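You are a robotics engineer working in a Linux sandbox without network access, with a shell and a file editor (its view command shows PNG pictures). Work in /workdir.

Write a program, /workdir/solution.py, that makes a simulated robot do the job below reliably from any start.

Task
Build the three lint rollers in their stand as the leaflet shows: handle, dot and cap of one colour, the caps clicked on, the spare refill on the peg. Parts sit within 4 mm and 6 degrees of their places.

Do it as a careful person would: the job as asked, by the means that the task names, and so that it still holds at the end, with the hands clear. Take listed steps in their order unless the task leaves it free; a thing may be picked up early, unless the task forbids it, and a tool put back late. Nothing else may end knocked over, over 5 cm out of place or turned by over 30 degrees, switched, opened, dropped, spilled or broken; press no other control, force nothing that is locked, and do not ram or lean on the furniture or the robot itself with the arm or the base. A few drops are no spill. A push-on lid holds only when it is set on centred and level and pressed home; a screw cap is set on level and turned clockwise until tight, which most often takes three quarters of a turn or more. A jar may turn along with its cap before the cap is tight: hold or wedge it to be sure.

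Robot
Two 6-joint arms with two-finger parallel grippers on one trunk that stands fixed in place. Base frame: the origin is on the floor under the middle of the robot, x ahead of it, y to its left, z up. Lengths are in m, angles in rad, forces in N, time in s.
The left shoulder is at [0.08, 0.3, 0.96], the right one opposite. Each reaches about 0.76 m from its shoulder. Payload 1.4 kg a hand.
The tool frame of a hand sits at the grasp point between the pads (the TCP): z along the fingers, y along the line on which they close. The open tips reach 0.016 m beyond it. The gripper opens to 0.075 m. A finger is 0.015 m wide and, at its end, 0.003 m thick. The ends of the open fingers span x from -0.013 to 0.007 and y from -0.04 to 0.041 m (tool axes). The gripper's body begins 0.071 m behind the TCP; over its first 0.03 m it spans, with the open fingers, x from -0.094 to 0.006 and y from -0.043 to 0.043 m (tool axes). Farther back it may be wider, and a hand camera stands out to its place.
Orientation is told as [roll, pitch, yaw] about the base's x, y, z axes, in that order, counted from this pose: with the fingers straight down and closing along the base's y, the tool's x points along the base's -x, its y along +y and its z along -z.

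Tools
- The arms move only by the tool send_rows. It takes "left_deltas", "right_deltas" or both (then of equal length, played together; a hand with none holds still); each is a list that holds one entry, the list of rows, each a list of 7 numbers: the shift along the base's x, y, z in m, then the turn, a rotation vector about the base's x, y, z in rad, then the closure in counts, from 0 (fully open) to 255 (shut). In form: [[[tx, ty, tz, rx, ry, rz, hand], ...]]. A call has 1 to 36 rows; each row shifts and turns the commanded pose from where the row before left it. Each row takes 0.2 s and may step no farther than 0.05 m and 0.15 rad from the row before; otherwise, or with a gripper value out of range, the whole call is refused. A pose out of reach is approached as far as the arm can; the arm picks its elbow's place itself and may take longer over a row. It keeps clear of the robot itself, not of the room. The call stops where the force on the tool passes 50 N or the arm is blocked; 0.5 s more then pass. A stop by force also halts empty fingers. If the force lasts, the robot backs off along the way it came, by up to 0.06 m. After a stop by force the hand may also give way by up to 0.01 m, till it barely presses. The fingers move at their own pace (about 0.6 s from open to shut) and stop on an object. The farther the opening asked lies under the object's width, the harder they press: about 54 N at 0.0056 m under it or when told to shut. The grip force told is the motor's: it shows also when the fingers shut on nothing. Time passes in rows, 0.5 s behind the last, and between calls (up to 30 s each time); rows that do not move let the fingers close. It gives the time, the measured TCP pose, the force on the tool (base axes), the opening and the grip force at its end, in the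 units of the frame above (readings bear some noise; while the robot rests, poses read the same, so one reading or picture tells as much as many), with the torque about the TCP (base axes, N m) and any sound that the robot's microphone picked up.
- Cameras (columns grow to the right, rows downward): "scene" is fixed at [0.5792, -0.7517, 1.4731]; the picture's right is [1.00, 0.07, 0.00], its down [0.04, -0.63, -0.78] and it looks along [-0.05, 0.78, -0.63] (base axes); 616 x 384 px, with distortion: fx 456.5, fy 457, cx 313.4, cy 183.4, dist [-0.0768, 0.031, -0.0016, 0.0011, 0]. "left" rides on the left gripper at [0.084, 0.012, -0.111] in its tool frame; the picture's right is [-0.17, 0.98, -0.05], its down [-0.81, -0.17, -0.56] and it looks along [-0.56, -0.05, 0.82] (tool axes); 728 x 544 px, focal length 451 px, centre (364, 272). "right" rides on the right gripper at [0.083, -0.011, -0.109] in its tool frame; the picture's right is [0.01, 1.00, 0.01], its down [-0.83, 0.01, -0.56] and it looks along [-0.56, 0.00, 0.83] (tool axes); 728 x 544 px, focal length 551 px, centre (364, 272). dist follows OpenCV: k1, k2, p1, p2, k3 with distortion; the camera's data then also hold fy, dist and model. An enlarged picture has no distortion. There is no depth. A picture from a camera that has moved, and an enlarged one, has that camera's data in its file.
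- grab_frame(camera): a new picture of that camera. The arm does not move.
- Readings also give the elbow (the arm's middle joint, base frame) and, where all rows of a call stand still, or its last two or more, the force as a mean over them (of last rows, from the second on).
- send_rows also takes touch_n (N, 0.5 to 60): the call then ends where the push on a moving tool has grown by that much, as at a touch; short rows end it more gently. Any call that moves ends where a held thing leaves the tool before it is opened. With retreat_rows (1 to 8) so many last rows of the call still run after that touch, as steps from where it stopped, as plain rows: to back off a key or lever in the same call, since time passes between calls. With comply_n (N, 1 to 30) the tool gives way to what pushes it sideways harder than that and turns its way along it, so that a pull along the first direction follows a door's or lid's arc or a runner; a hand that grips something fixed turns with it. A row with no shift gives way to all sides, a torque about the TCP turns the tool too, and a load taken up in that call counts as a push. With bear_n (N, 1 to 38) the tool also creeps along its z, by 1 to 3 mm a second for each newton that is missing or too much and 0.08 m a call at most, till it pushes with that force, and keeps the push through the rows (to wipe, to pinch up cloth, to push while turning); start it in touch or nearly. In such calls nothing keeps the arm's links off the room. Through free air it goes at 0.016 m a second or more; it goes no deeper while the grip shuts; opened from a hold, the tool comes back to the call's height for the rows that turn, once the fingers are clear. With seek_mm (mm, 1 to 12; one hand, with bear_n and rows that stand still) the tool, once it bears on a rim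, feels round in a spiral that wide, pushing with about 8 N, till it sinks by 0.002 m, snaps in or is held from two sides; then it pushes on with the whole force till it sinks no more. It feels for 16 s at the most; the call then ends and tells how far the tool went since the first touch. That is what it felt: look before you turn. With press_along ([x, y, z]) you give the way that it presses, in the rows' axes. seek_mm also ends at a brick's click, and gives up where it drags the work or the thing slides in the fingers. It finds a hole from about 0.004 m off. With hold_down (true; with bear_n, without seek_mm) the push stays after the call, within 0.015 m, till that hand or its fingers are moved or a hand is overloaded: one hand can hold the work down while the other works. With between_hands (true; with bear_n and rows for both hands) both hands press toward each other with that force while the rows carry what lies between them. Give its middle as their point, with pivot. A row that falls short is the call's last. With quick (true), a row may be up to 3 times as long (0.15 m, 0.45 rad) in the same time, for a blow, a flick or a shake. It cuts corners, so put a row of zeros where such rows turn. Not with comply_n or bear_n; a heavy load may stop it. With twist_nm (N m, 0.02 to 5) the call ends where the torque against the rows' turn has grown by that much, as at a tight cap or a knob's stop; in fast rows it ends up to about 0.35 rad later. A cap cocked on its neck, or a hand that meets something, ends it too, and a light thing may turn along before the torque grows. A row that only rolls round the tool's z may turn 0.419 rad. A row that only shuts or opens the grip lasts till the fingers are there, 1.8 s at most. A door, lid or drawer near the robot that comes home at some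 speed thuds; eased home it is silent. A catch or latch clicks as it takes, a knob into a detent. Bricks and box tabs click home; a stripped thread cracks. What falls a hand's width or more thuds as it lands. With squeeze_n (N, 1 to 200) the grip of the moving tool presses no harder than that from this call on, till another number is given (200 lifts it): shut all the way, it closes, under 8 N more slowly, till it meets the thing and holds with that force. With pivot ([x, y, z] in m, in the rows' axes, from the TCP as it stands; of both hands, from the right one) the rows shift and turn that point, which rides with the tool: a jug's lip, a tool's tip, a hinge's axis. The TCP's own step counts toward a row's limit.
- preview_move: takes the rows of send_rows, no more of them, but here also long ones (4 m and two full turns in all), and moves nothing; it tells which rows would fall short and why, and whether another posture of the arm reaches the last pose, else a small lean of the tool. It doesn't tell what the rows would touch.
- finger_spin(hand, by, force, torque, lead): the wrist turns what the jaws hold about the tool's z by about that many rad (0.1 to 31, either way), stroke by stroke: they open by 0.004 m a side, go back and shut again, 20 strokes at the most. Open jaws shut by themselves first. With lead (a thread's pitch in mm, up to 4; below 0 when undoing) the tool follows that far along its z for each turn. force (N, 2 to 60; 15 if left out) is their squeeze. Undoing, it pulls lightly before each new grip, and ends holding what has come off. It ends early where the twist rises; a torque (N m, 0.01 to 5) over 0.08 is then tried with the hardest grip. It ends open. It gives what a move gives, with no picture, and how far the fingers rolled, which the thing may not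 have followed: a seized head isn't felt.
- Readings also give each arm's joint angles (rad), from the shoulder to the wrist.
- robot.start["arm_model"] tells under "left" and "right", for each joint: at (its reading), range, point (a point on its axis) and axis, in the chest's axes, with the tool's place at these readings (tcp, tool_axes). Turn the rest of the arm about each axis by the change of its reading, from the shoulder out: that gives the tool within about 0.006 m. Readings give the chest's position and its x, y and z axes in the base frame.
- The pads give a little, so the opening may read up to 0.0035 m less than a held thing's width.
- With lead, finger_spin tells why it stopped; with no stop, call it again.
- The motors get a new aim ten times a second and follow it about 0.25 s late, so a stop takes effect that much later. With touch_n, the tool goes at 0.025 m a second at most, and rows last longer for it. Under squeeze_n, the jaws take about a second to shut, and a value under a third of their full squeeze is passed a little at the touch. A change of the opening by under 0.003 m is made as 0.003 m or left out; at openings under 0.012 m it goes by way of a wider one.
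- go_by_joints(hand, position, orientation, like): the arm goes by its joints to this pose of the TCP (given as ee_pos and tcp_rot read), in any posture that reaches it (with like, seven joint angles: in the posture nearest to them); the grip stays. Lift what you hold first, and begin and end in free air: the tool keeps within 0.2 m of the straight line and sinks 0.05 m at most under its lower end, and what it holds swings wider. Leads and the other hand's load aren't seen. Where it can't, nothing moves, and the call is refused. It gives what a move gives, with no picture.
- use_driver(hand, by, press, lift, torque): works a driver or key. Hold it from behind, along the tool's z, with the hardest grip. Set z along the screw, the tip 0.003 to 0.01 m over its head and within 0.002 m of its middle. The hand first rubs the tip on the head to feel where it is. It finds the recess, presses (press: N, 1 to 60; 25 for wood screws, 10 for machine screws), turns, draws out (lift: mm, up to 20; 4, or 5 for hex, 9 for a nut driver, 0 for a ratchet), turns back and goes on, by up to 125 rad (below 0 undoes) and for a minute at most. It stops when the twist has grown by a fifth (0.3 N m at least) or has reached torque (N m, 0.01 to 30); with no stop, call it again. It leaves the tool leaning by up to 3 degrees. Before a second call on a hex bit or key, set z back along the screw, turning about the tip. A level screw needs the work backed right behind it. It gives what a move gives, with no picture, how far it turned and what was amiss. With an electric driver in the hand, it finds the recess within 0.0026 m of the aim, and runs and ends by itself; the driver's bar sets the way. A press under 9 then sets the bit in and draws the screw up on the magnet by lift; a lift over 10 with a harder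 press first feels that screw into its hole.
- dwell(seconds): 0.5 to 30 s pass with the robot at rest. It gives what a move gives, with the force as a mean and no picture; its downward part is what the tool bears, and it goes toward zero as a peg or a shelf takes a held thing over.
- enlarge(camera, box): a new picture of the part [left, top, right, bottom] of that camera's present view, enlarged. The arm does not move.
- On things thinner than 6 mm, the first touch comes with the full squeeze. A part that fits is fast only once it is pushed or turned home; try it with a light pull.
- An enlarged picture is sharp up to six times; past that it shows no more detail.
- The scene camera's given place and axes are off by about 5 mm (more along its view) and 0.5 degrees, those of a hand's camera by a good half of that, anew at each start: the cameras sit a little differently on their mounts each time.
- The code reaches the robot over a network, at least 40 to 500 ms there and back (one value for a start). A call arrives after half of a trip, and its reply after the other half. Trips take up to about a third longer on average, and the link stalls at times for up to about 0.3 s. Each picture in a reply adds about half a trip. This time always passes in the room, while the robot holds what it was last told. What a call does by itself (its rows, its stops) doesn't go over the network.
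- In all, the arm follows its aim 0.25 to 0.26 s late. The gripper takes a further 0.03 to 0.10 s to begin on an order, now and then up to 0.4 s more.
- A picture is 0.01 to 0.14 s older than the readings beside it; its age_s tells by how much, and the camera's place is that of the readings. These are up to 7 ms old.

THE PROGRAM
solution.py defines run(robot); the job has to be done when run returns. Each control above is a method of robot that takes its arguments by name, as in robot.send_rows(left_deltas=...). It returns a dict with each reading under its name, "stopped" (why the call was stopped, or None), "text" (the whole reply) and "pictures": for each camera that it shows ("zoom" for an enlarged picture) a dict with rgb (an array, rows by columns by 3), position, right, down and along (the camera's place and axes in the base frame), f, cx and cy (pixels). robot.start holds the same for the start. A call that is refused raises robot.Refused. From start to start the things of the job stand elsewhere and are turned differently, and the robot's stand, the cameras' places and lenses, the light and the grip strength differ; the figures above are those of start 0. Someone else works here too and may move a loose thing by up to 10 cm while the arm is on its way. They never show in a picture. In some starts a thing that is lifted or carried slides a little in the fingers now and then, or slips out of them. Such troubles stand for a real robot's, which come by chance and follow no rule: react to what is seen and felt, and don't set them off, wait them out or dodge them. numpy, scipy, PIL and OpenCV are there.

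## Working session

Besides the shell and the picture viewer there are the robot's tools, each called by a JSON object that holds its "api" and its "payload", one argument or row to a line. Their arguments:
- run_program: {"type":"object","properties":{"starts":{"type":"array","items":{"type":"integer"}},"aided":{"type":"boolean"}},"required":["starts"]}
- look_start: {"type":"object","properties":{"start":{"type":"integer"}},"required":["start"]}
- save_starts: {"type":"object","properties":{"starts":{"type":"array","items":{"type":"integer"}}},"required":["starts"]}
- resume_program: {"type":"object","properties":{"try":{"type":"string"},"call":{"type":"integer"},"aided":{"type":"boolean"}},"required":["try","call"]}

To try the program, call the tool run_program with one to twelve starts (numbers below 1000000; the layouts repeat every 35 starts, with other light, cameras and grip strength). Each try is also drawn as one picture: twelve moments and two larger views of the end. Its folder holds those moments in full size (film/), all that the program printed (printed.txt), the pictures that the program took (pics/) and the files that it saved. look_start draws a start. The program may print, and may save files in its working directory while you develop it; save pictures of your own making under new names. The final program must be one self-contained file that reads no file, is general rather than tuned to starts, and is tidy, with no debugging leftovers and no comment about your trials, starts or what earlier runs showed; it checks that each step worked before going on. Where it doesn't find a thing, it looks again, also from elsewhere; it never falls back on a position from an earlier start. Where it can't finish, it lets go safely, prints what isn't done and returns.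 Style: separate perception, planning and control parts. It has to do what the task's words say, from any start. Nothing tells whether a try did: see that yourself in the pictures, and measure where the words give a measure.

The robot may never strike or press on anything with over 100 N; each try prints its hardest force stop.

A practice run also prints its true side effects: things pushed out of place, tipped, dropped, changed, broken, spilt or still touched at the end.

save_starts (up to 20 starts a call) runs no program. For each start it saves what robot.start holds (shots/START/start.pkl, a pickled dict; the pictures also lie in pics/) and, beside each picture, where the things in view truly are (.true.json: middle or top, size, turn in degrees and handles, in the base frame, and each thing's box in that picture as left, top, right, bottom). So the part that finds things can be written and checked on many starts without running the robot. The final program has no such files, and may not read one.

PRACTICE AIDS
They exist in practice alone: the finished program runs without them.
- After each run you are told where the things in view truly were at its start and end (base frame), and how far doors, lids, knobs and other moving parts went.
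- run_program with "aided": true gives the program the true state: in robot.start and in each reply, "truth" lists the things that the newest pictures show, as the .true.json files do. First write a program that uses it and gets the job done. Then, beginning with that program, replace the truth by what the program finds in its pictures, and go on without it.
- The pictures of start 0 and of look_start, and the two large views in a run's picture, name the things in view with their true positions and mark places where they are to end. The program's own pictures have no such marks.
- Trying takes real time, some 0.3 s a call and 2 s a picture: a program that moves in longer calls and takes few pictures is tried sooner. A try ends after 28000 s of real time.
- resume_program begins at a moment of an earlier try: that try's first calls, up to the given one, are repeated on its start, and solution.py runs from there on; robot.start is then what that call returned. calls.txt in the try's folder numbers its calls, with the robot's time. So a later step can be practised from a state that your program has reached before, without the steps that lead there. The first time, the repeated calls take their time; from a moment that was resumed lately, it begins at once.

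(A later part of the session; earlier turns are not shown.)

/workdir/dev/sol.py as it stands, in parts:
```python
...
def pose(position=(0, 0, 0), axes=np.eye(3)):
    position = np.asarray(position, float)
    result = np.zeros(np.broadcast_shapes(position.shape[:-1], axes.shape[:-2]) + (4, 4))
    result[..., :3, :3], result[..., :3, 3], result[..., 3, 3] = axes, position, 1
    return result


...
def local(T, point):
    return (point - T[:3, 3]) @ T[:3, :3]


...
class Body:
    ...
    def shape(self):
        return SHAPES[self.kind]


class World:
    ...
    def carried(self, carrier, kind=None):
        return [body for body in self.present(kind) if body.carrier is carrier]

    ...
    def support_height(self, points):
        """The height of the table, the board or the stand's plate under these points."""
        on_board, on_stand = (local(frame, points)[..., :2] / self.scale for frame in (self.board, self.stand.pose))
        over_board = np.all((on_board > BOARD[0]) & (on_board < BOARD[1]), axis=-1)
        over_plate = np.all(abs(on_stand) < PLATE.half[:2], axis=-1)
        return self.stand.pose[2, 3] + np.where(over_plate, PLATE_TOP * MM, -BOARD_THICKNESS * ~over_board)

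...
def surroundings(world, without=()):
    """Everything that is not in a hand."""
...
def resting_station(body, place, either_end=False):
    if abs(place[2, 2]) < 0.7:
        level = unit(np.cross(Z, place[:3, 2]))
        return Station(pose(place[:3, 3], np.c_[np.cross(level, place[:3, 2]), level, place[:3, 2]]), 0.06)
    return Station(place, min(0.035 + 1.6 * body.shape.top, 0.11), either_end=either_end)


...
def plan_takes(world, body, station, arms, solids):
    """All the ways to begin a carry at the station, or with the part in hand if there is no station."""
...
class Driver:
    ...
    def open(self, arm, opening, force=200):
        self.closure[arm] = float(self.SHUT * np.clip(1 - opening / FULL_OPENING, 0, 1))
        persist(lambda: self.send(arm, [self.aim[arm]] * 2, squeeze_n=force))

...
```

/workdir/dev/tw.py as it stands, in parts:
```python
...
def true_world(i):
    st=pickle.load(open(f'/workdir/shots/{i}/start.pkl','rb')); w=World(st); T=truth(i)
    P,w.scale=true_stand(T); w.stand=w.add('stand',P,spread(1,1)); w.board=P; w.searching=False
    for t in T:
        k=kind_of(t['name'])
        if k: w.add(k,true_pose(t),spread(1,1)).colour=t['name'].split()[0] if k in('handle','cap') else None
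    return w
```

View /workdir/runs/032_start295/film.png

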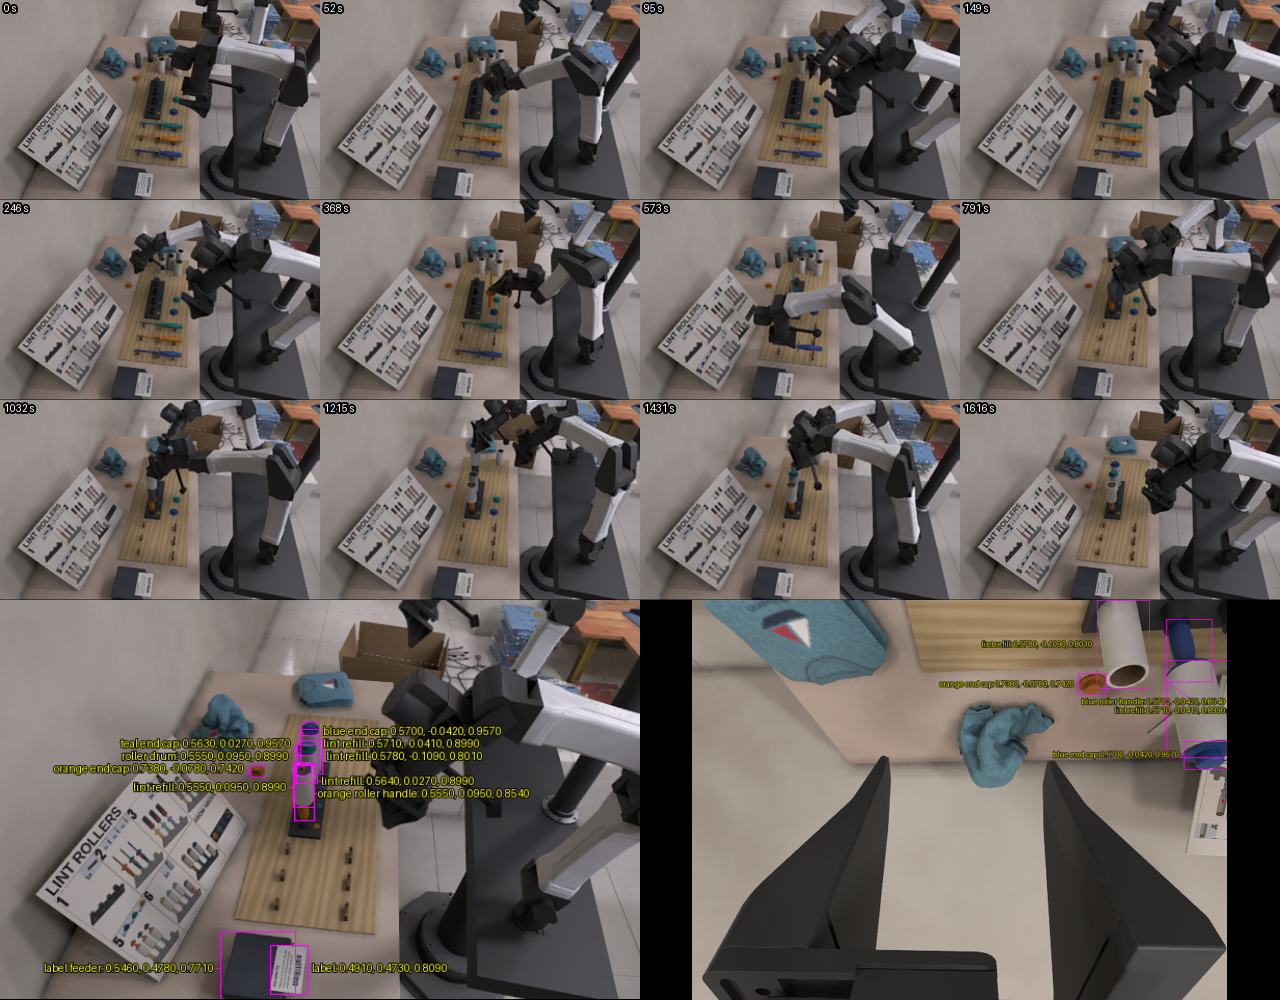

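```bash
cd /workdir/dev; sed -n 40,60p src/d_planning.py; sed -n '/^def part_balls/,/^def plan_view/p' src/d_planning.py
```

```text
        lowest, highest = lows.min(axis=1, initial=np.inf), highs.max(axis=1, initial=-np.inf)
        for frame, half, radius, padding, low, high in self.items:
            if (highest < low).any() or (lowest > high).any():
                continue
            near = np.flatnonzero(((highs > low[:, None]) & (lows < high[:, None])).all(axis=0))
            if len(near):
                out = abs(local(frame, flat[:3, near].T)) - half
                side = length(np.maximum(out[:, :2], 0)) + np.minimum(out[:, :2].max(axis=1), 0) - radius
                gap = np.hypot(side.clip(0), out[:, 2].clip(0)) + np.maximum(side, out[:, 2]).clip(None, 0)
                gaps[near] = np.minimum(gaps[near], gap - padding - flat[3, near])
        return gaps.reshape(balls.shape[:-1]).min(axis=-1)


# In the board's frame: the handles' rests, and zones round the board in which other things stand.
RESTS = [(-0.049 + along, 0.178 + 0.072 * k, half_width) for k in range(3)
         for along, half_width in ((-0.067, 0.019), (0.083, 0.012))]
KEEP_OUT = [((0.14, -0.07, 0), (0.6, 0.6, 0.1)), ((*LEAFLET_CORNER, 0), (0.6, 0.6, 0.35)),
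            ((-0.06, 0.40, 0), (0.2, 0.7, 0.09)), ((0.21, -0.4, 0), (0.6, 0, 0.09)),
            ((-0.17, -0.7, 0), (0.2, -0.40, 0.04)), ((0.44, -1, 0), (0.6, 1, 1))]
TRUNK = [((-0.3, -0.45, 0), (0.2, 0.45, 0.89)), ((-0.3, -0.1, 0), (0.06, 0.1, 2))]

def part_balls(hull):
    """Balls that cover a part's cylinders."""
    balls = []
    for _, _, bottom, top, radius in hull:
        if top - bottom > 6 * radius:
            balls.append(np.linspace((0, 0, bottom + radius / 2, radius), (0, 0, top - radius / 2, radius), 7))
        else:
            around = rotation(np.outer(np.arange(8) * np.pi / 4, Z)) @ X * (radius - 0.003)
            for height in np.linspace(bottom + 0.002, top - 0.002, 1 + int((top - bottom) / 0.03 + 0.7)):
                balls.append(np.c_[around + height * Z, np.full(8, 0.004)])
    return np.concatenate(balls)


def occupied(world, arm, q, opening=None, loaded=True):
    """Balls that fill the arm, its hand and what it holds in these postures."""
    hand = hand_balls(arm.opening if opening is None else opening, arm.bracket)
    for body in world.carried(arm) if loaded else ():
        hand = np.r_[hand, move_balls(body.pose, part_balls(body.shape.hull * world.scale))]
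    return arm.balls(q, hand)


def envelope(world, arm, q):
    """A few large balls that contain the same."""
    hand = [(-0.01, 0, -0.015, 0.05), (-0.045, 0, -0.075, 0.072), (-0.044, 0, -0.16, 0.05),
            (*arm.bracket[:3, 3], 0.04)]
    hand += [(*body.pose[:3, 3], body.shape.reach) for body in world.carried(arm)]
    return arm.balls(q, np.array(hand)).reshape(-1, 4)


def strain(arm, q):
    """A cost that grows toward the joints' ends, the straight elbow and the wrist's singular posture."""
    kinematics = arm.kinematics
    low, high = kinematics.low + [0, 0, 0, 0, 0.15, 0], kinematics.high - [0, 0, 0.3, 0, 0.15, 0]
    low[2] = kinematics.straight + 0.25
    room = np.nan_to_num(np.minimum(q - low, high - q))
    cost = 2 * np.exp(-room.clip(0) / 0.12).sum(axis=-1) + 2 * np.exp(-room[..., 2].clip(0) / 0.25)
    return np.where(room.min(axis=-1) > 0.05, cost, np.inf)


def tightness(clearance):
    """A cost that grows as a gap closes."""
    return np.where(clearance > -0.003, 6 * np.maximum(1 - clearance / 0.012, 0) ** 3, np.inf)


@dataclass
class Grip:
    """A way to hold a part, whichever way round its axis the hand comes."""
    tool: np.ndarray  # in the part's frame
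    width: float
    cost: float = 0.0
    gap: float = 0.008  # between each open finger and the part
    sink: float = 0.0  # how much lower the hand goes at last, to touch down on the part
    margin: float = 0.0015  # that the open hand has to keep from the part


def grips_for(kind, scale):
    """Each grip has the part's axis cross a point of the pads at some height and pitch (lengths in mm)."""
    grips, full_width = [], 2 * SHAPES[kind].radius / MM
    for pitch in np.arange(-180, 180, 3 if kind in ("handle", "cap") else 6) * DEG:
        if kind == "handle":  # by its rod, or else by its grip
            choices = [((-2, 0, 5), height, 7.3, height / 80) for height in (15, 26, 42, 62)]
            choices += [((-1, 0, 8), height, width, 3) for height, width in ((-30, 21.6), (-47, 23.4), (-80, 19))]
        elif kind == "cap" and np.sin(pitch) > 0.33:  # by its knob, with the tips on its disc
            choices = [((0, 0, 16 - tip), tip * np.sin(pitch) + 6 * abs(np.cos(pitch)) - 2, 24, cost, 0.005, 0.005)
                       for tip, cost in ((8, 0), (5, 2))]
        elif kind == "cap":  # from its underside, by the rim
            choices = [((0, 0, 11), -6.3, full_width, 1)] if np.sin(pitch) < -0.6 else []
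        else:
            awkward = min((pitch - 0.6) ** 2, 1)
            choices = [((-2, 0, 4), height, full_width, awkward + (height < 20) / 4) for height in (32, 14, -14, -32)]
        for crossing, height, width, *traits in choices:
            tool = pose(height * scale * MM * Z, hand_axes(0.0, pitch)) @ pose(-np.array(crossing) * MM)
            grips.append(Grip(tool, width * scale * MM, *traits))
    return grips


@dataclass
class Station:
    """A place where a part is taken or let go."""
    pose: np.ndarray
    height: float  # how far the hand has to rise to be free
    releases: tuple = (0.0,)  # heights at which the part may be let go
    either_end: bool = False
    pressed: bool = False
    in_air: bool = False


def resting_station(body, place, either_end=False):
    if abs(place[2, 2]) < 0.7:
        level = unit(np.cross(Z, place[:3, 2]))
        return Station(pose(place[:3, 3], np.c_[np.cross(level, place[:3, 2]), level, place[:3, 2]]), 0.06)
    return Station(place, min(0.035 + 1.6 * body.shape.top, 0.11), either_end=either_end)


@dataclass(eq=False)
class Seat:
    """Where one part belongs. Lengths are in mm at the kit's nominal size."""
    name: str
    kind: str
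    middle: np.ndarray  # of the seated part, in the frame of the stand or of its handle
    travel: float  # from the first touch till it is home
    dot: int = None  # whose colour the part has to have
    handle: "Seat" = None
    after: "Seat" = None
    part: Body = None
    tried: bool = False
    done: bool = False

    def base(self, world):
        return self.handle.part if self.handle else world.stand

    def place(self, world):
        return world.place(self.base(world)) @ pose(self.middle * MM * world.scale)

    def entry(self, world):
        """How high over its place the part first touches."""
        return self.travel * MM * world.scale

    def mouth(self, world):
        """Where the part's lower end is then."""
        return (self.place(world) @ (0, 0, self.entry(world) - SHAPES[self.kind].top * world.scale, 1))[:3]

    def offset(self, world, body):
        """From where the part's lower end belongs to where it is, in the seat's axes."""
        place = invert(self.place(world)) @ world.place(body)
        return place[:3, 3] + (Z - place[:3, 2] * np.sign(place[2, 2])) * body.shape.top * world.scale

    def holds(self, world, body, beside=0.004, above=0.003):
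        """Whether the part is down on the seat."""
        offset = self.offset(world, body)
        return length(offset[:2]) < beside and offset[2] < above

    def station(self, world):
        if self.kind == "handle":
            return Station(self.place(world), 0.13, (0.002, 0.01))
        if self.kind == "cap":
            return Station(self.place(world), 0.035, pressed=True)
        releases = (0.002, 0.012, 0.025, 0.045) if self.handle else (0.002, 0.012, 0.025)
        return Station(self.place(world), self.entry(world) + 0.022, releases, either_end=True)


def leaflet_steps():
    """The seats in the order in which the leaflet fills them."""
    handles, drums, refills, caps = [], [], [], []
    for dot, where in enumerate(("left", "middle", "right")):
        floor = SOCKETS[dot] + PLATE_TOP * Z
        handle = Seat(f"the {where} handle", "handle", floor + 100 * Z, SOCKET_TOP - PLATE_TOP, dot)
        handles.append(handle)
        drums.append(Seat(f"the {where} drum", "drum", (FLANGE_TOP + 48) * Z, 100 - FLANGE_TOP, None, handle, handle))
        refills.append(Seat(f"the {where} refill", "refill", (FLANGE_TOP + 48) * Z, 96, None, handle, drums[-1]))
        caps.append(Seat(f"the {where} cap", "cap", (107.7 - CAP_DEPTH) * Z, CAP_DEPTH, dot, handle, refills[-1]))
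    spare = Seat("the spare refill", "refill", PEG + (PLATE_TOP + 48) * Z, PEG_TOP - PLATE_TOP)
    return handles + drums + refills + caps + [spare]


@dataclass
class Stroke:
    """How the hand comes down to a station and goes up again."""
    cost: float
    station: Station = None
    part: np.ndarray = None  # the station's pose, spun and turned over as the hand has the part
    up: np.ndarray = None
    release: float = 0.0
    opening: float = FULL_OPENING
    postures: np.ndarray = None  # from the lowest to the highest

    def part_at(self, place):
        """The part's planned pose, brought to a place that has been measured since."""
        axis = place[:3, 2] * np.sign(place[:3, 2] @ self.part[:3, 2])
        return aligned(pose(place[:3, 3], self.part[:3, :3]), axis)


SPINS = pose(axes=rotation(np.outer(np.arange(0, 360, 7.5) * DEG, Z)))
FINGER_GAPS = {np.inf: 0.0, 0.004: 2.5}  # limits on a grip's gap, and the cost of each


def plan_strokes(world, arm, body, grips, station, solids):
    """For each grip, the best stroke at the station."""
    if not grips:
        return []
    parts = station.pose @ (np.r_[SPINS, END_OVER_END @ SPINS] if station.either_end else SPINS)
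    tools = parts @ np.array([grip.tool for grip in grips])[:, None]
    ups = -tools[..., :3, 2] if station.in_air else unit(Z - tools[..., :3, 1] * tools[..., 2:3, 1])
    leans = (1 - ups[..., 2]) * (not station.in_air)
    levels = np.r_[station.releases, np.linspace(station.releases[-1], station.height, 4)[1:]]
    fine_levels = np.arange(station.releases[-1], station.height, 0.01)
    usable = (leans < 0.2) & np.isfinite(strain(arm, arm.solve(tools)))
    itself, neighbours = Solids().add_hull(station.pose, body.shape.hull * world.scale), solids.round_ones()
    strokes = [Stroke(np.inf)] * len(grips)
    for index, (gap, gap_cost) in itertools.product(np.flatnonzero(usable.any(axis=1)), FINGER_GAPS.items()):
        if strokes[index].cost < gap_cost:
            continue
        opening = grips[index].width + 2 * min(gap, grips[index].gap)
        part, tool, up, lean = (values[usable[index]] for values in (parts, tools[index], ups[index], leans[index]))
        line = shifted(tool[:, None], levels[:, None] * up[:, None])
        q = np.nan_to_num(arm.solve(line))
        balls = occupied(world, arm, q, opening, loaded=False)
        pinch = move_balls(line, np.r_[jaw_balls(grips[index].width - 0.004), THROAT_BALLS])
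        room = np.minimum(solids.clearance(balls), neighbours.clearance(pinch) - 0.002)
        costs = gap_cost + strain(arm, q) + tightness(room)
        rising = move_balls(shifted(tool[:, None], fine_levels[:, None] * up[:, None]), jaw_balls(opening))
        costs[itself.clearance(balls) < grips[index].margin] = np.inf
        costs[itself.clearance(rising).min(axis=1) < grips[index].margin] = np.inf
        costs = np.maximum.accumulate(costs[:, ::-1], axis=1)[:, ::-1][:, :len(station.releases)]
        costs += np.square(station.releases) / 0.025 ** 2
        costs += (10 * lean + 0.3 * (q[:, 0, 4] - np.pi / 2) ** 2 + 0.1 * q[:, 0, 5] ** 2)[:, None]
        for posture in arm.shunned:
            costs += 2 * np.exp(-(length((q[:, :1] - posture) * LEVERS) / 0.08) ** 2)
        if station.pressed:
            costs += 4 * length(tool[:, None, :2, 2]) ** 4
        best, release = np.unravel_index(costs.argmin(), costs.shape)
        if costs[best, release] < strokes[index].cost:
            strokes[index] = Stroke(costs[best, release], station, part[best], up[best], station.releases[release],
                                    opening, q[best])
    return strokes


@dataclass
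class Carry:
    """One arm takes a part, unless it holds it already, and lets it go elsewhere."""
    cost: float
    body: Body = None
    arm: Arm = None
    grip: Grip = None
    take: Stroke = None
    put: Stroke = None


def plan_takes(world, body, station, arms, solids):
    """All the ways to begin a carry at the station, or with the part in hand if there is no station."""
    if station is None:
        return [Carry(0.0, body, body.carrier, Grip(invert(body.pose), body.carrier.opening, margin=-0.004))]
    grips = grips_for(body.kind, world.scale)
    return [Carry(grip.cost + take.cost, body, arm, grip, take) for arm in arms
            for grip, take in zip(grips, plan_strokes(world, arm, body, grips, station, solids)) if take.cost < np.inf]


def plan_carry(world, body, takes, goal, solids):
    """The cheapest way to end one of these carries at the goal. Those that begin cheaply are tried first."""
    best = Carry(np.inf)
    for (low, high), arm in itertools.product(itertools.pairwise((0, 1, 2, 4, np.inf)), world.arms.values()):
        begun = [carry for carry in takes if carry.arm is arm and low <= carry.cost < min(high, best.cost)]
        for carry, put in zip(begun, plan_strokes(world, arm, body, [carry.grip for carry in begun], goal, solids)):
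            if carry.cost + put.cost < best.cost:
                best = replace(carry, cost=carry.cost + put.cost, put=put)
    return best


def plan_takeover(world, body, station, goal, giver, posture):
    solids = surroundings(world, [body]).add_balls(occupied(world, giver, posture, 0.03, loaded=False))
    takes = plan_takes(world, body, station, [world.other(giver)], solids)
    return plan_carry(world, body, takes, goal, surroundings(world, [body]))


def between_arms(world):
    return np.mean([arm.kinematics.points[1] for arm in world.arms.values()], axis=0) + (0.35, 0, 0.09)


def free_spots(world, body, solids):
    """Stations on the board where the part can be stood, those between the arms first."""
    grid = np.mgrid[tuple(slice(low + 0.035, high - 0.035, 0.01) for low, high in BOARD.T * world.scale)]
    spots = transform(world.board, np.pad(grid.reshape(2, -1).T, ((0, 0), (0, 1))))
    spots[:, 2] = world.support_height(spots)
    ring = np.r_[rotation(np.outer(np.arange(12) * np.pi / 6, Z)) @ X * 0.04, [np.zeros(3)]] + 0.015 * Z
    spots = spots[solids.clearance(np.pad(spots[:, None] + ring, ((0, 0), (0, 0), (0, 1)))) > 0.011]
    while len(spots) and body.kind != "handle":
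        spot = spots[length(spots - between_arms(world)).argmin()]
        spots = spots[length(spots - spot) > 0.07]
        yield resting_station(body, pose(spot + body.shape.top * world.scale * Z), body.kind != "cap")


def passing_places(world):
    """Stations in the air where a part can go from hand to hand."""
    for tilt, ahead in itertools.product((0, 45, -45, 90, -90, 135, -135, 180), (0.05, 0.12)):
        yield Station(pose(between_arms(world) + ahead * X, rotation(tilt * DEG * X)), 0.06, in_air=True)


REGRIP_COST = 3.0
GOOD_ENOUGH = 5.5


def plan_route(world, body, goal, regrip=True, ignored=()):
    """The first carry of the cheapest way to the goal, straight or with one change of grip."""
    solids = surroundings(world, [body, *ignored])
    held = isinstance(body.carrier, Arm)
    source = None if held else resting_station(body, world.place(body))
    arms = [body.carrier] if held else world.arms.values()
    takes = plan_takes(world, body, source, arms, solids)
    best = plan_carry(world, body, takes, goal, solids)
    spots = itertools.islice(free_spots(world, body, solids), 10)
    for station in itertools.chain(spots, passing_places(world)) if regrip else ():
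        if best.cost < GOOD_ENOUGH:
            break
        first = plan_carry(world, body, takes, station, solids)
        first.cost += REGRIP_COST + station.in_air * (1 if body.kind == "handle" else 3)
        if first.cost < best.cost:
            if station.in_air:
                first.cost += plan_takeover(world, body, station, goal, first.arm, first.put.postures[0]).cost
            else:
                retakes = plan_takes(world, body, station, world.arms.values(), solids)
                first.cost += plan_carry(world, body, retakes, goal, solids).cost
            best = min(best, first, key=lambda carry: carry.cost)
    return best


def plan_clearing(world, body, goal):
    """The route that the part would have but for its neighbours, and a carry that takes one of these away."""
    others = [other for other in world.carried(None) if other not in (body, world.stand)]
    route, best = plan_route(world, body, goal, ignored=others), Carry(np.inf)
    for other in others if route.arm else ():
        swept = np.array([occupied(world, route.arm, route.take.postures, opening)
                          for opening in (route.take.opening, route.grip.width)])
        if Solids().add_hull(other.pose, other.shape.hull * world.scale).clearance(swept).min() < 0.007:
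            solids = surroundings(world, [other])
            takes = plan_takes(world, other, resting_station(other, other.pose), world.arms.values(), solids)
            spots = [spot for spot in free_spots(world, other, solids) if length((spot.pose - body.pose)[:3, 3]) > 0.24]
            best = min([best] + [plan_carry(world, other, takes, spot, solids) for spot in spots[:5]],
                       key=lambda carry: carry.cost)
    return route, best


def plan_parking(world, body, origin):
    """A carry that puts the held part down on a free spot, or else where it came from."""
    solids = surroundings(world, [body])
    takes = plan_takes(world, body, None, [body.carrier], solids)
    spots = itertools.islice(free_spots(world, body, solids), 20)
    carries = [plan_carry(world, body, takes, spot, solids) for spot in (*spots, origin)]
    return min(carries, key=lambda carry: carry.cost + REGRIP_COST * (carry is carries[-1]))


def plan_fetching(world, body):
    """A carry that brings the part forward, if the rollers would stand before it or make it hard to take."""
    solids, source = surroundings(world, [body]), resting_station(body, body.pose)
    rollers = np.array([(x, y, 0, 222, 23) for x, y, _ in SOCKETS]) * MM * world.scale
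    now, later = (plan_takes(world, body, source, world.arms.values(), each)
                  for each in (solids, Solids(solids.items).add_hull(world.stand.pose, rollers)))
    ahead, aside, _ = local(world.stand.pose, body.pose[:3, 3])
    least_gain = -REGRIP_COST if ahead > 0 and abs(aside) < 1.2 * PLATE.half[1] else REGRIP_COST
    worthwhile = [take for take in now if all(take.cost + least_gain < other.cost for other in later)]
    spots = itertools.islice(free_spots(world, body, solids), 10)
    carries = [plan_carry(world, body, worthwhile, spot, solids) for spot in spots
               if local(world.board, spot.pose[:3, 3])[0] < -0.05]
    return min(carries, key=lambda carry: carry.cost, default=Carry(np.inf))


def plan_next(world, parts, goal):
    """The carry to do next so that one of these parts gets to the goal."""
    best = min((plan_route(world, part, goal, regrip=False) for part in parts), key=lambda carry: carry.cost)
    if best.cost > GOOD_ENOUGH:
        best = min((plan_route(world, part, goal) for part in parts), key=lambda carry: carry.cost)
    for part in parts:
        if part.carrier is None and (best.arm is None or best.take.cost > REGRIP_COST):
            route, clearing = plan_clearing(world, part, goal)
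            if route.cost + clearing.cost + REGRIP_COST / 2 < best.cost:
                return clearing
    if best.arm is None:  # lying parts roll aside when a finger comes between them
        lying = [part for part in world.carried(None) if abs(part.pose[2, 2]) < 0.5]
        best = min((plan_route(world, part, goal, ignored=lying) for part in parts), key=lambda carry: carry.cost)
    return best


LANE = -0.085  # the line along which parts are carried, in the stand's frame


def plan_lane(world, carry):
    """Stages that keep the held part low and before the stand, within reach if it falls, till it is by its seat."""
    arm, body, goal, solids = carry.arm, carry.body, carry.put.postures[-1], surroundings(world)
    start, end = (local(world.stand.pose, (arm.tool(q) @ body.pose)[:3, 3]) for q in (arm.joints, goal))
    entrance, heights = np.clip(start[1], -0.19, 0.19), np.linspace(body.shape.top + 0.06, end[2] + 0.035, 10)
    corners = [(share, aside, heights) for share, aside in
               np.linspace((1, end[1]), (0.5, entrance), 1 + round(abs(end[1] - entrance) / 0.09))[::-1]]
    stages = []
    for share, aside, choices in [*corners, (1, end[1], heights[-1:])] if length(end - start) > 0.1 else ():
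        tool = arm.tool(arm.joints + share * (goal - arm.joints))
        points = transform(world.stand.pose, np.array([(LANE, aside, height) for height in choices]))
        q = arm.solve(shifted(tool, points - (tool @ body.pose)[:3, 3]))
        is_free = solids.clearance(occupied(world, arm, np.nan_to_num(q))) > 0.029
        stages += list(q[is_free & (strain(arm, q) < 3)][:1])
    return stages


def plan_path(world, arm, goal, stages=()):
    """Postures that lead to the goal, by the stages and with a wide berth if it can be; None if there is no way."""
    path = []
    for ends in map(np.array, itertools.pairwise([arm.joints, *stages, goal])):
        legs = (search_path(world, arm, ends, *room) for room in ((0.025, 0.25), (0.02, 0.1), (0.009, 0.1)))
        leg = next(filter(None, legs), None)
        if leg is None:
            return plan_path(world, arm, goal) if stages else None
        path += leg
    return path


def search_path(world, arm, ends, berth, flare):
    """Trees grow at random from both ends till they meet; then detours are cut.

    From a tight end, the gap has to widen by the flare for each metre till it is as wide as the berth.
    """
    other = world.other(arm)
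    hazards = surroundings(world), Solids().add_balls(occupied(world, other, other.joints) + [0, 0, 0, 0.014])
    end_gaps = np.array([[solids.clearance(occupied(world, arm, ends))] for solids in hazards])
    random = np.random.default_rng(0)

    def advance(a, b):
        """The farthest free posture on the way from a to b, and whether that is b."""
        q = np.linspace(a, b, 2 + int(length((b - a) * LEVERS) / 0.012))
        needed = end_gaps - 0.3 * abs(end_gaps) - 0.002 + flare * length((q[:, None] - ends) * LEVERS)
        balls = occupied(world, arm, q)
        gaps = np.array([solids.clearance(balls) for solids in hazards])
        blocked = np.flatnonzero((gaps < needed.min(axis=2).clip(None, berth)).any(axis=0))
        return (q[max(blocked[0] - 2, 0)], False) if len(blocked) else (b, True)

    def extend(tree, target):
        branch = min(tree, key=lambda path: length((path[-1] - target) * LEVERS))
        tip, reached = advance(branch[-1], target)
        tree.append(branch + [tip])
        return reached

    trees = [[[q]] for q in ends]
    met = extend(trees[0], ends[1])
    for turn in range(600):
        if met:
            break
        root, share = ends[turn % 2], random.random() ** 2
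        raised = shifted(arm.tool(root + share * (ends[1 - turn % 2] - root)), random.normal((-0.02, 0, 0.08), 0.04))
        target = arm.solve(raised) + random.normal(0, 0.4, 6) * turn / 600
        if np.isfinite(strain(arm, target)):
            extend(trees[turn % 2], target)
            met = extend(trees[1 - turn % 2], trees[turn % 2][-1][-1])
    if not met:
        return None
    nodes, path = trees[0][-1][1:] + trees[1][-1][::-1], [ends[0]]
    while nodes:
        farthest = next((k for k in reversed(range(len(nodes))) if advance(path[-1], nodes[k])[1]), 0)
        path, nodes = path + [nodes[farthest]], nodes[farthest + 1:]
    return path[1:]


def plan_rest(world, arm, reserved=()):
    """A posture drawn back and raised at the arm's own side, swung outward as far as the other arm needs."""
    other, shoulder = world.other(arm), arm.kinematics.points[1]
    swings = np.sign(shoulder[1]) * np.array([0, 0.3, 0.6, 0.9])
    q = arm.solve(pose(shoulder + rotation(np.outer(swings, Z)) @ (0.27, 0, 0.13), hand_axes(swings, 1.0)))
    needed = Solids().add_balls(envelope(world, other, np.array([other.joints, *reserved])))
    return q[needed.clearance(occupied(world, arm, q)).argmax()]


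CLEAR_OF_FINGERS = 0.18  # how far from a picture's middle a target is best seen


def plan_view(world, arm, target, turn, elevation, distance, roll=0.0, reserved=()):
```

```bash
cd /workdir/dev; export OMP_NUM_THREADS=1 OPENBLAS_NUM_THREADS=1; sed -n 1,39p src/d_planning.py; ls ../shots; cat > rm2.py <<'E'
"""map of take costs round a far part, with and without the keep-out zones"""
from tw import *
import sol
i=int(sys.argv[1]); kind=sys.argv[2]
w=true_world(i); b=max(w.carried(None,kind),key=lambda b:b.pose[0,3]); c=local(w.board,b.pose[:3,3]); print(i,c)
S=surroundings(w,[b]); sol.KEEP_OUT=[]; S0=surroundings(w,[b])
ys=c[1]+np.arange(.1,-.11,-.025); print('    ',' '.join(f'{y*100:9.0f}' for y in ys))
for x in c[0]+np.arange(.1,-.03,-.025):
    o=[]
    for y in ys:
        P=w.board@pose((x,y,0)); P[2,3]=w.support_height(P[:3,3])+b.shape.top*w.scale; s=[]
        for so in (S,S0):
            T=plan_takes(w,b,resting_station(b,P),w.arms.values(),so); s.append(f'{min(t.cost for t in T):4.1f}' if T else '   -')
        o.append('/'.join(s))
    print(f'{x*100:4.0f}',' '.join(o),flush=True)
E
python3 rm2.py 15 cap; python3 rm2.py 8 cap; python3 rm2.py 12 cap
```

```text
# ======================================================================================================
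# Planning
# ======================================================================================================

FAR = 0.03  # clearances beyond this do not matter
LEVERS = np.array([0.55, 0.55, 0.45, 0.28, 0.25, 0.15])  # how far each joint moves the hand per radian


class Solids:
    """Things to keep clear of. Each is a box with rounded upright edges and a padding."""

    def __init__(self, items=()):
        self.items = list(items)

    def add(self, frame, half, radius=0.0, padding=0.0):
        extent = abs(frame[:3, :3]) @ (half + radius * (X + Y)) + padding + FAR
        self.items.append((frame, half, radius, padding, frame[:3, 3] - extent, frame[:3, 3] + extent))

    def add_box(self, frame, low, high):
        self.add(frame @ pose(np.add(low, high) / 2), np.subtract(high, low) / 2)

    def add_hull(self, frame, hull):
        for x, y, bottom, top, radius in hull:
            self.add(frame @ pose((x, y, (bottom + top) / 2)), (top - bottom) / 2 * Z, radius)
        return self

    def add_balls(self, balls):
        for ball in balls:
            self.add(pose(ball[:3]), np.zeros(3), padding=ball[3])
        return self

    def round_ones(self):
        return Solids(item for item in self.items if item[2] > 0)

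    def clearance(self, balls):
        """The least gap for each set of balls."""
        flat = np.ascontiguousarray(balls.reshape(-1, 4).T)
        gaps = np.full(flat.shape[1], FAR)
        lows, highs = flat[:3] - flat[3], flat[:3] + flat[3]
0
1
10
11
12
13
14
15
16
17
18
19
2
3
35
37
4
44
5
52
6
7
70
8
9
15 [ 0.1366 -0.1541  0.005 ]
            -5        -8       -10       -13       -15       -18       -20       -23       -25
  24    -/   -    -/   -    -/   -    -/   -    -/   -    -/   -    -/   -    -/   -    -/   -
  21    -/   -    -/   -    -/   -    -/   -    -/   -    -/   -    -/   -    -/   -    -/   -
  19    -/   -    -/   -    -/   -    -/   -    -/   -    -/   -    -/   -    -/   -    -/   -
  16    -/   -    -/   -    -/   -    -/   -    -/   - 13.1/13.1 13.7/13.7    -/   -    -/   -
  14    -/   - 10.9/10.9  3.9/ 3.3  1.7/ 1.7  1.4/ 1.4  1.5/ 1.5  2.0/ 2.0 10.6/10.6    -/   -
  11  2.1/ 2.1  1.2/ 1.2  1.0/ 1.0  0.9/ 0.9  0.8/ 0.8  0.8/ 0.8  0.9/ 0.9  1.0/ 1.0  3.9/ 3.9
8 [ 0.0962 -0.0302  0.0086]
             7         4         2        -1        -3        -6        -8       -11       -13
  20    -/ 1.1    -/ 1.3    -/ 1.6    -/ 1.5    -/ 1.2    -/ 1.2    -/ 1.1    -/ 1.1  1.9/ 1.2
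  17    -/ 1.1    -/ 1.1    -/ 1.2    -/ 1.2    -/ 1.1    -/ 1.0    -/ 1.0 11.8/ 0.9  1.2/ 1.1
  15    -/ 0.9    -/ 0.9    -/ 1.0    -/ 1.1    -/ 1.3    -/ 0.9  7.0/ 0.9    -/ 1.1  4.3/ 2.9
  12  3.5/ 3.3  3.5/ 3.3  3.0/ 3.0  2.9/ 2.9  3.6/ 3.6  2.8/ 2.8  5.0/ 5.0  6.7/ 6.0  8.2/ 8.2
  10  0.9/ 0.9  0.9/ 0.9  0.9/ 0.9  0.8/ 0.8  0.8/ 0.8  0.8/ 0.8  0.8/ 0.8  0.9/ 0.9  7.2/ 7.2
   7  0.8/ 0.8  0.8/ 0.8  0.8/ 0.8  0.8/ 0.8  0.8/ 0.8  0.8/ 0.8  0.8/ 0.8  1.5/ 1.5  3.4/ 3.4
12 [ 0.0805 -0.0404  0.0077]
             6         3         1        -2        -4        -7        -9       -12       -14
  18    -/   -    -/   -    -/   -    -/   -    -/   -    -/   -    -/15.5 12.3/12.3  5.2/ 5.2
  16    -/   -    -/   -    -/   -    -/   -    -/   -    -/11.1 12.0/ 2.1  2.4/ 2.4  7.0/ 7.0
  13    -/   -    -/   -    -/   - 12.7/ 4.4  9.0/ 3.2  5.7/ 4.1  4.0/ 4.0  3.6/ 3.6  3.9/ 3.9
  11  1.5/ 1.5  1.1/ 1.1  0.9/ 0.9  0.8/ 0.8  0.7/ 0.7  0.7/ 0.7  0.7/ 0.7  0.7/ 0.7  0.7/ 0.7
   8  0.8/ 0.8  0.7/ 0.7  0.7/ 0.7  0.6/ 0.6  0.6/ 0.6  0.6/ 0.6  0.6/ 0.6  0.6/ 0.6  0.6/ 0.6
   6  1.7/ 1.7  1.4/ 1.4  1.2/ 1.2  1.0/ 1.0  0.7/ 0.7  1.2/ 1.2  1.4/ 1.4  1.5/ 1.5  0.8/ 0.8
```

```bash
cd /workdir/dev; python3 - <<'E'
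import re,glob,numpy as np
for f in sorted(glob.glob('/workdir/runs/*/out.txt')):
    prev=None; why=None
    for l in open(f):
        if 'no longer in place' in l: why=True
        if 'DROPPED' in l or 'slipped out' in l: why=False
        if '] found s0' in l:
            B={m[0]:np.array(m[1].split(),float) for m in re.findall(r'(\w\d+)\[(.*?)\]',l)}
            if prev and why:
                for k in B.keys()-prev.keys():
                    old=[prev[j]-prev['s0'] for j in prev.keys()-B.keys() if j[0]==k[0]]
                    if old and np.linalg.norm(old[0]-B[k]+B['s0'])>.02: print(f.split('/')[3],k[0],(old[0][:2]*100).round(),'->',((B[k]-B['s0'])[:2]*100).round())
            prev=B
E
```

```text
026_start114 c [ 8. -7.] -> [ 7. -1.]
026_start55 c [-10.   0.] -> [-13.  -4.]
028_start127 c [-9.  2.] -> [-8. 15.]
030_start210 c [-9. 11.] -> [-8. -3.]
030_start210 c [-15. -11.] -> [-10.   5.]
030_start220 h [-12.   7.] -> [-16.   4.]
030_start220 h [-16.   4.] -> [-11.   8.]
031_start252 c [-13.  12.] -> [-10.  12.]
031_start259 c [10. -4.] -> [8. 2.]
```

View /workdir/runs/032_start288/film.png

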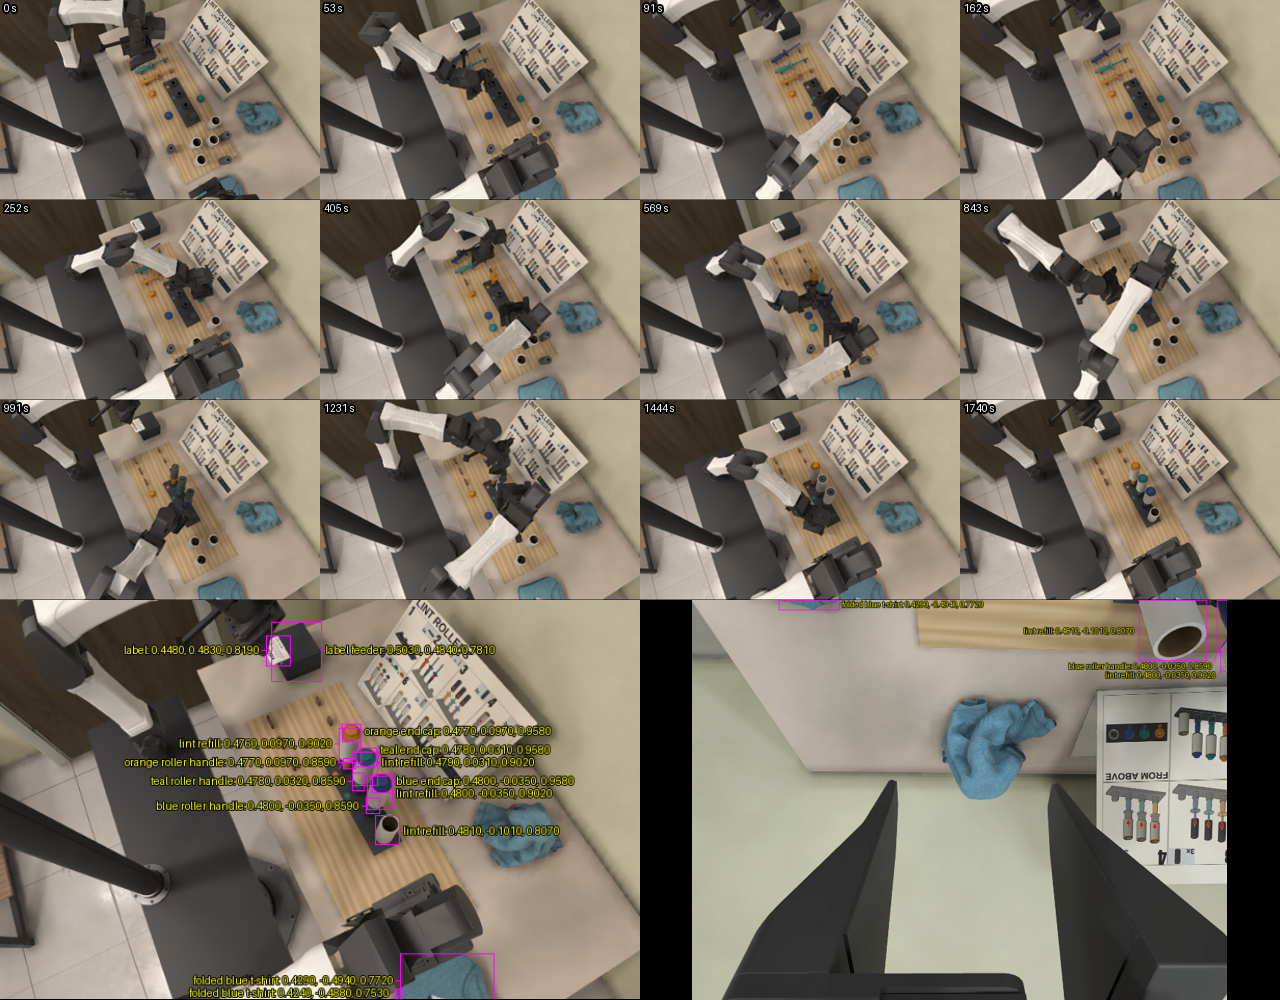

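```bash
cd /workdir; md5sum solution.py runs/032_start288/solution.py runs/032_start311/solution.py; grep -n "^import\|^from" solution.py; tail -4 solution.py
```

```text
87cb33d230972b161959d45d626d119b  solution.py
87cb33d230972b161959d45d626d119b  runs/032_start288/solution.py
87cb33d230972b161959d45d626d119b  runs/032_start311/solution.py
11:import itertools
12:from dataclasses import dataclass, field, replace
14:import cv2
15:import numpy as np
16:from scipy.spatial.transform import Rotation


def run(robot):
    Job(robot).run()
```

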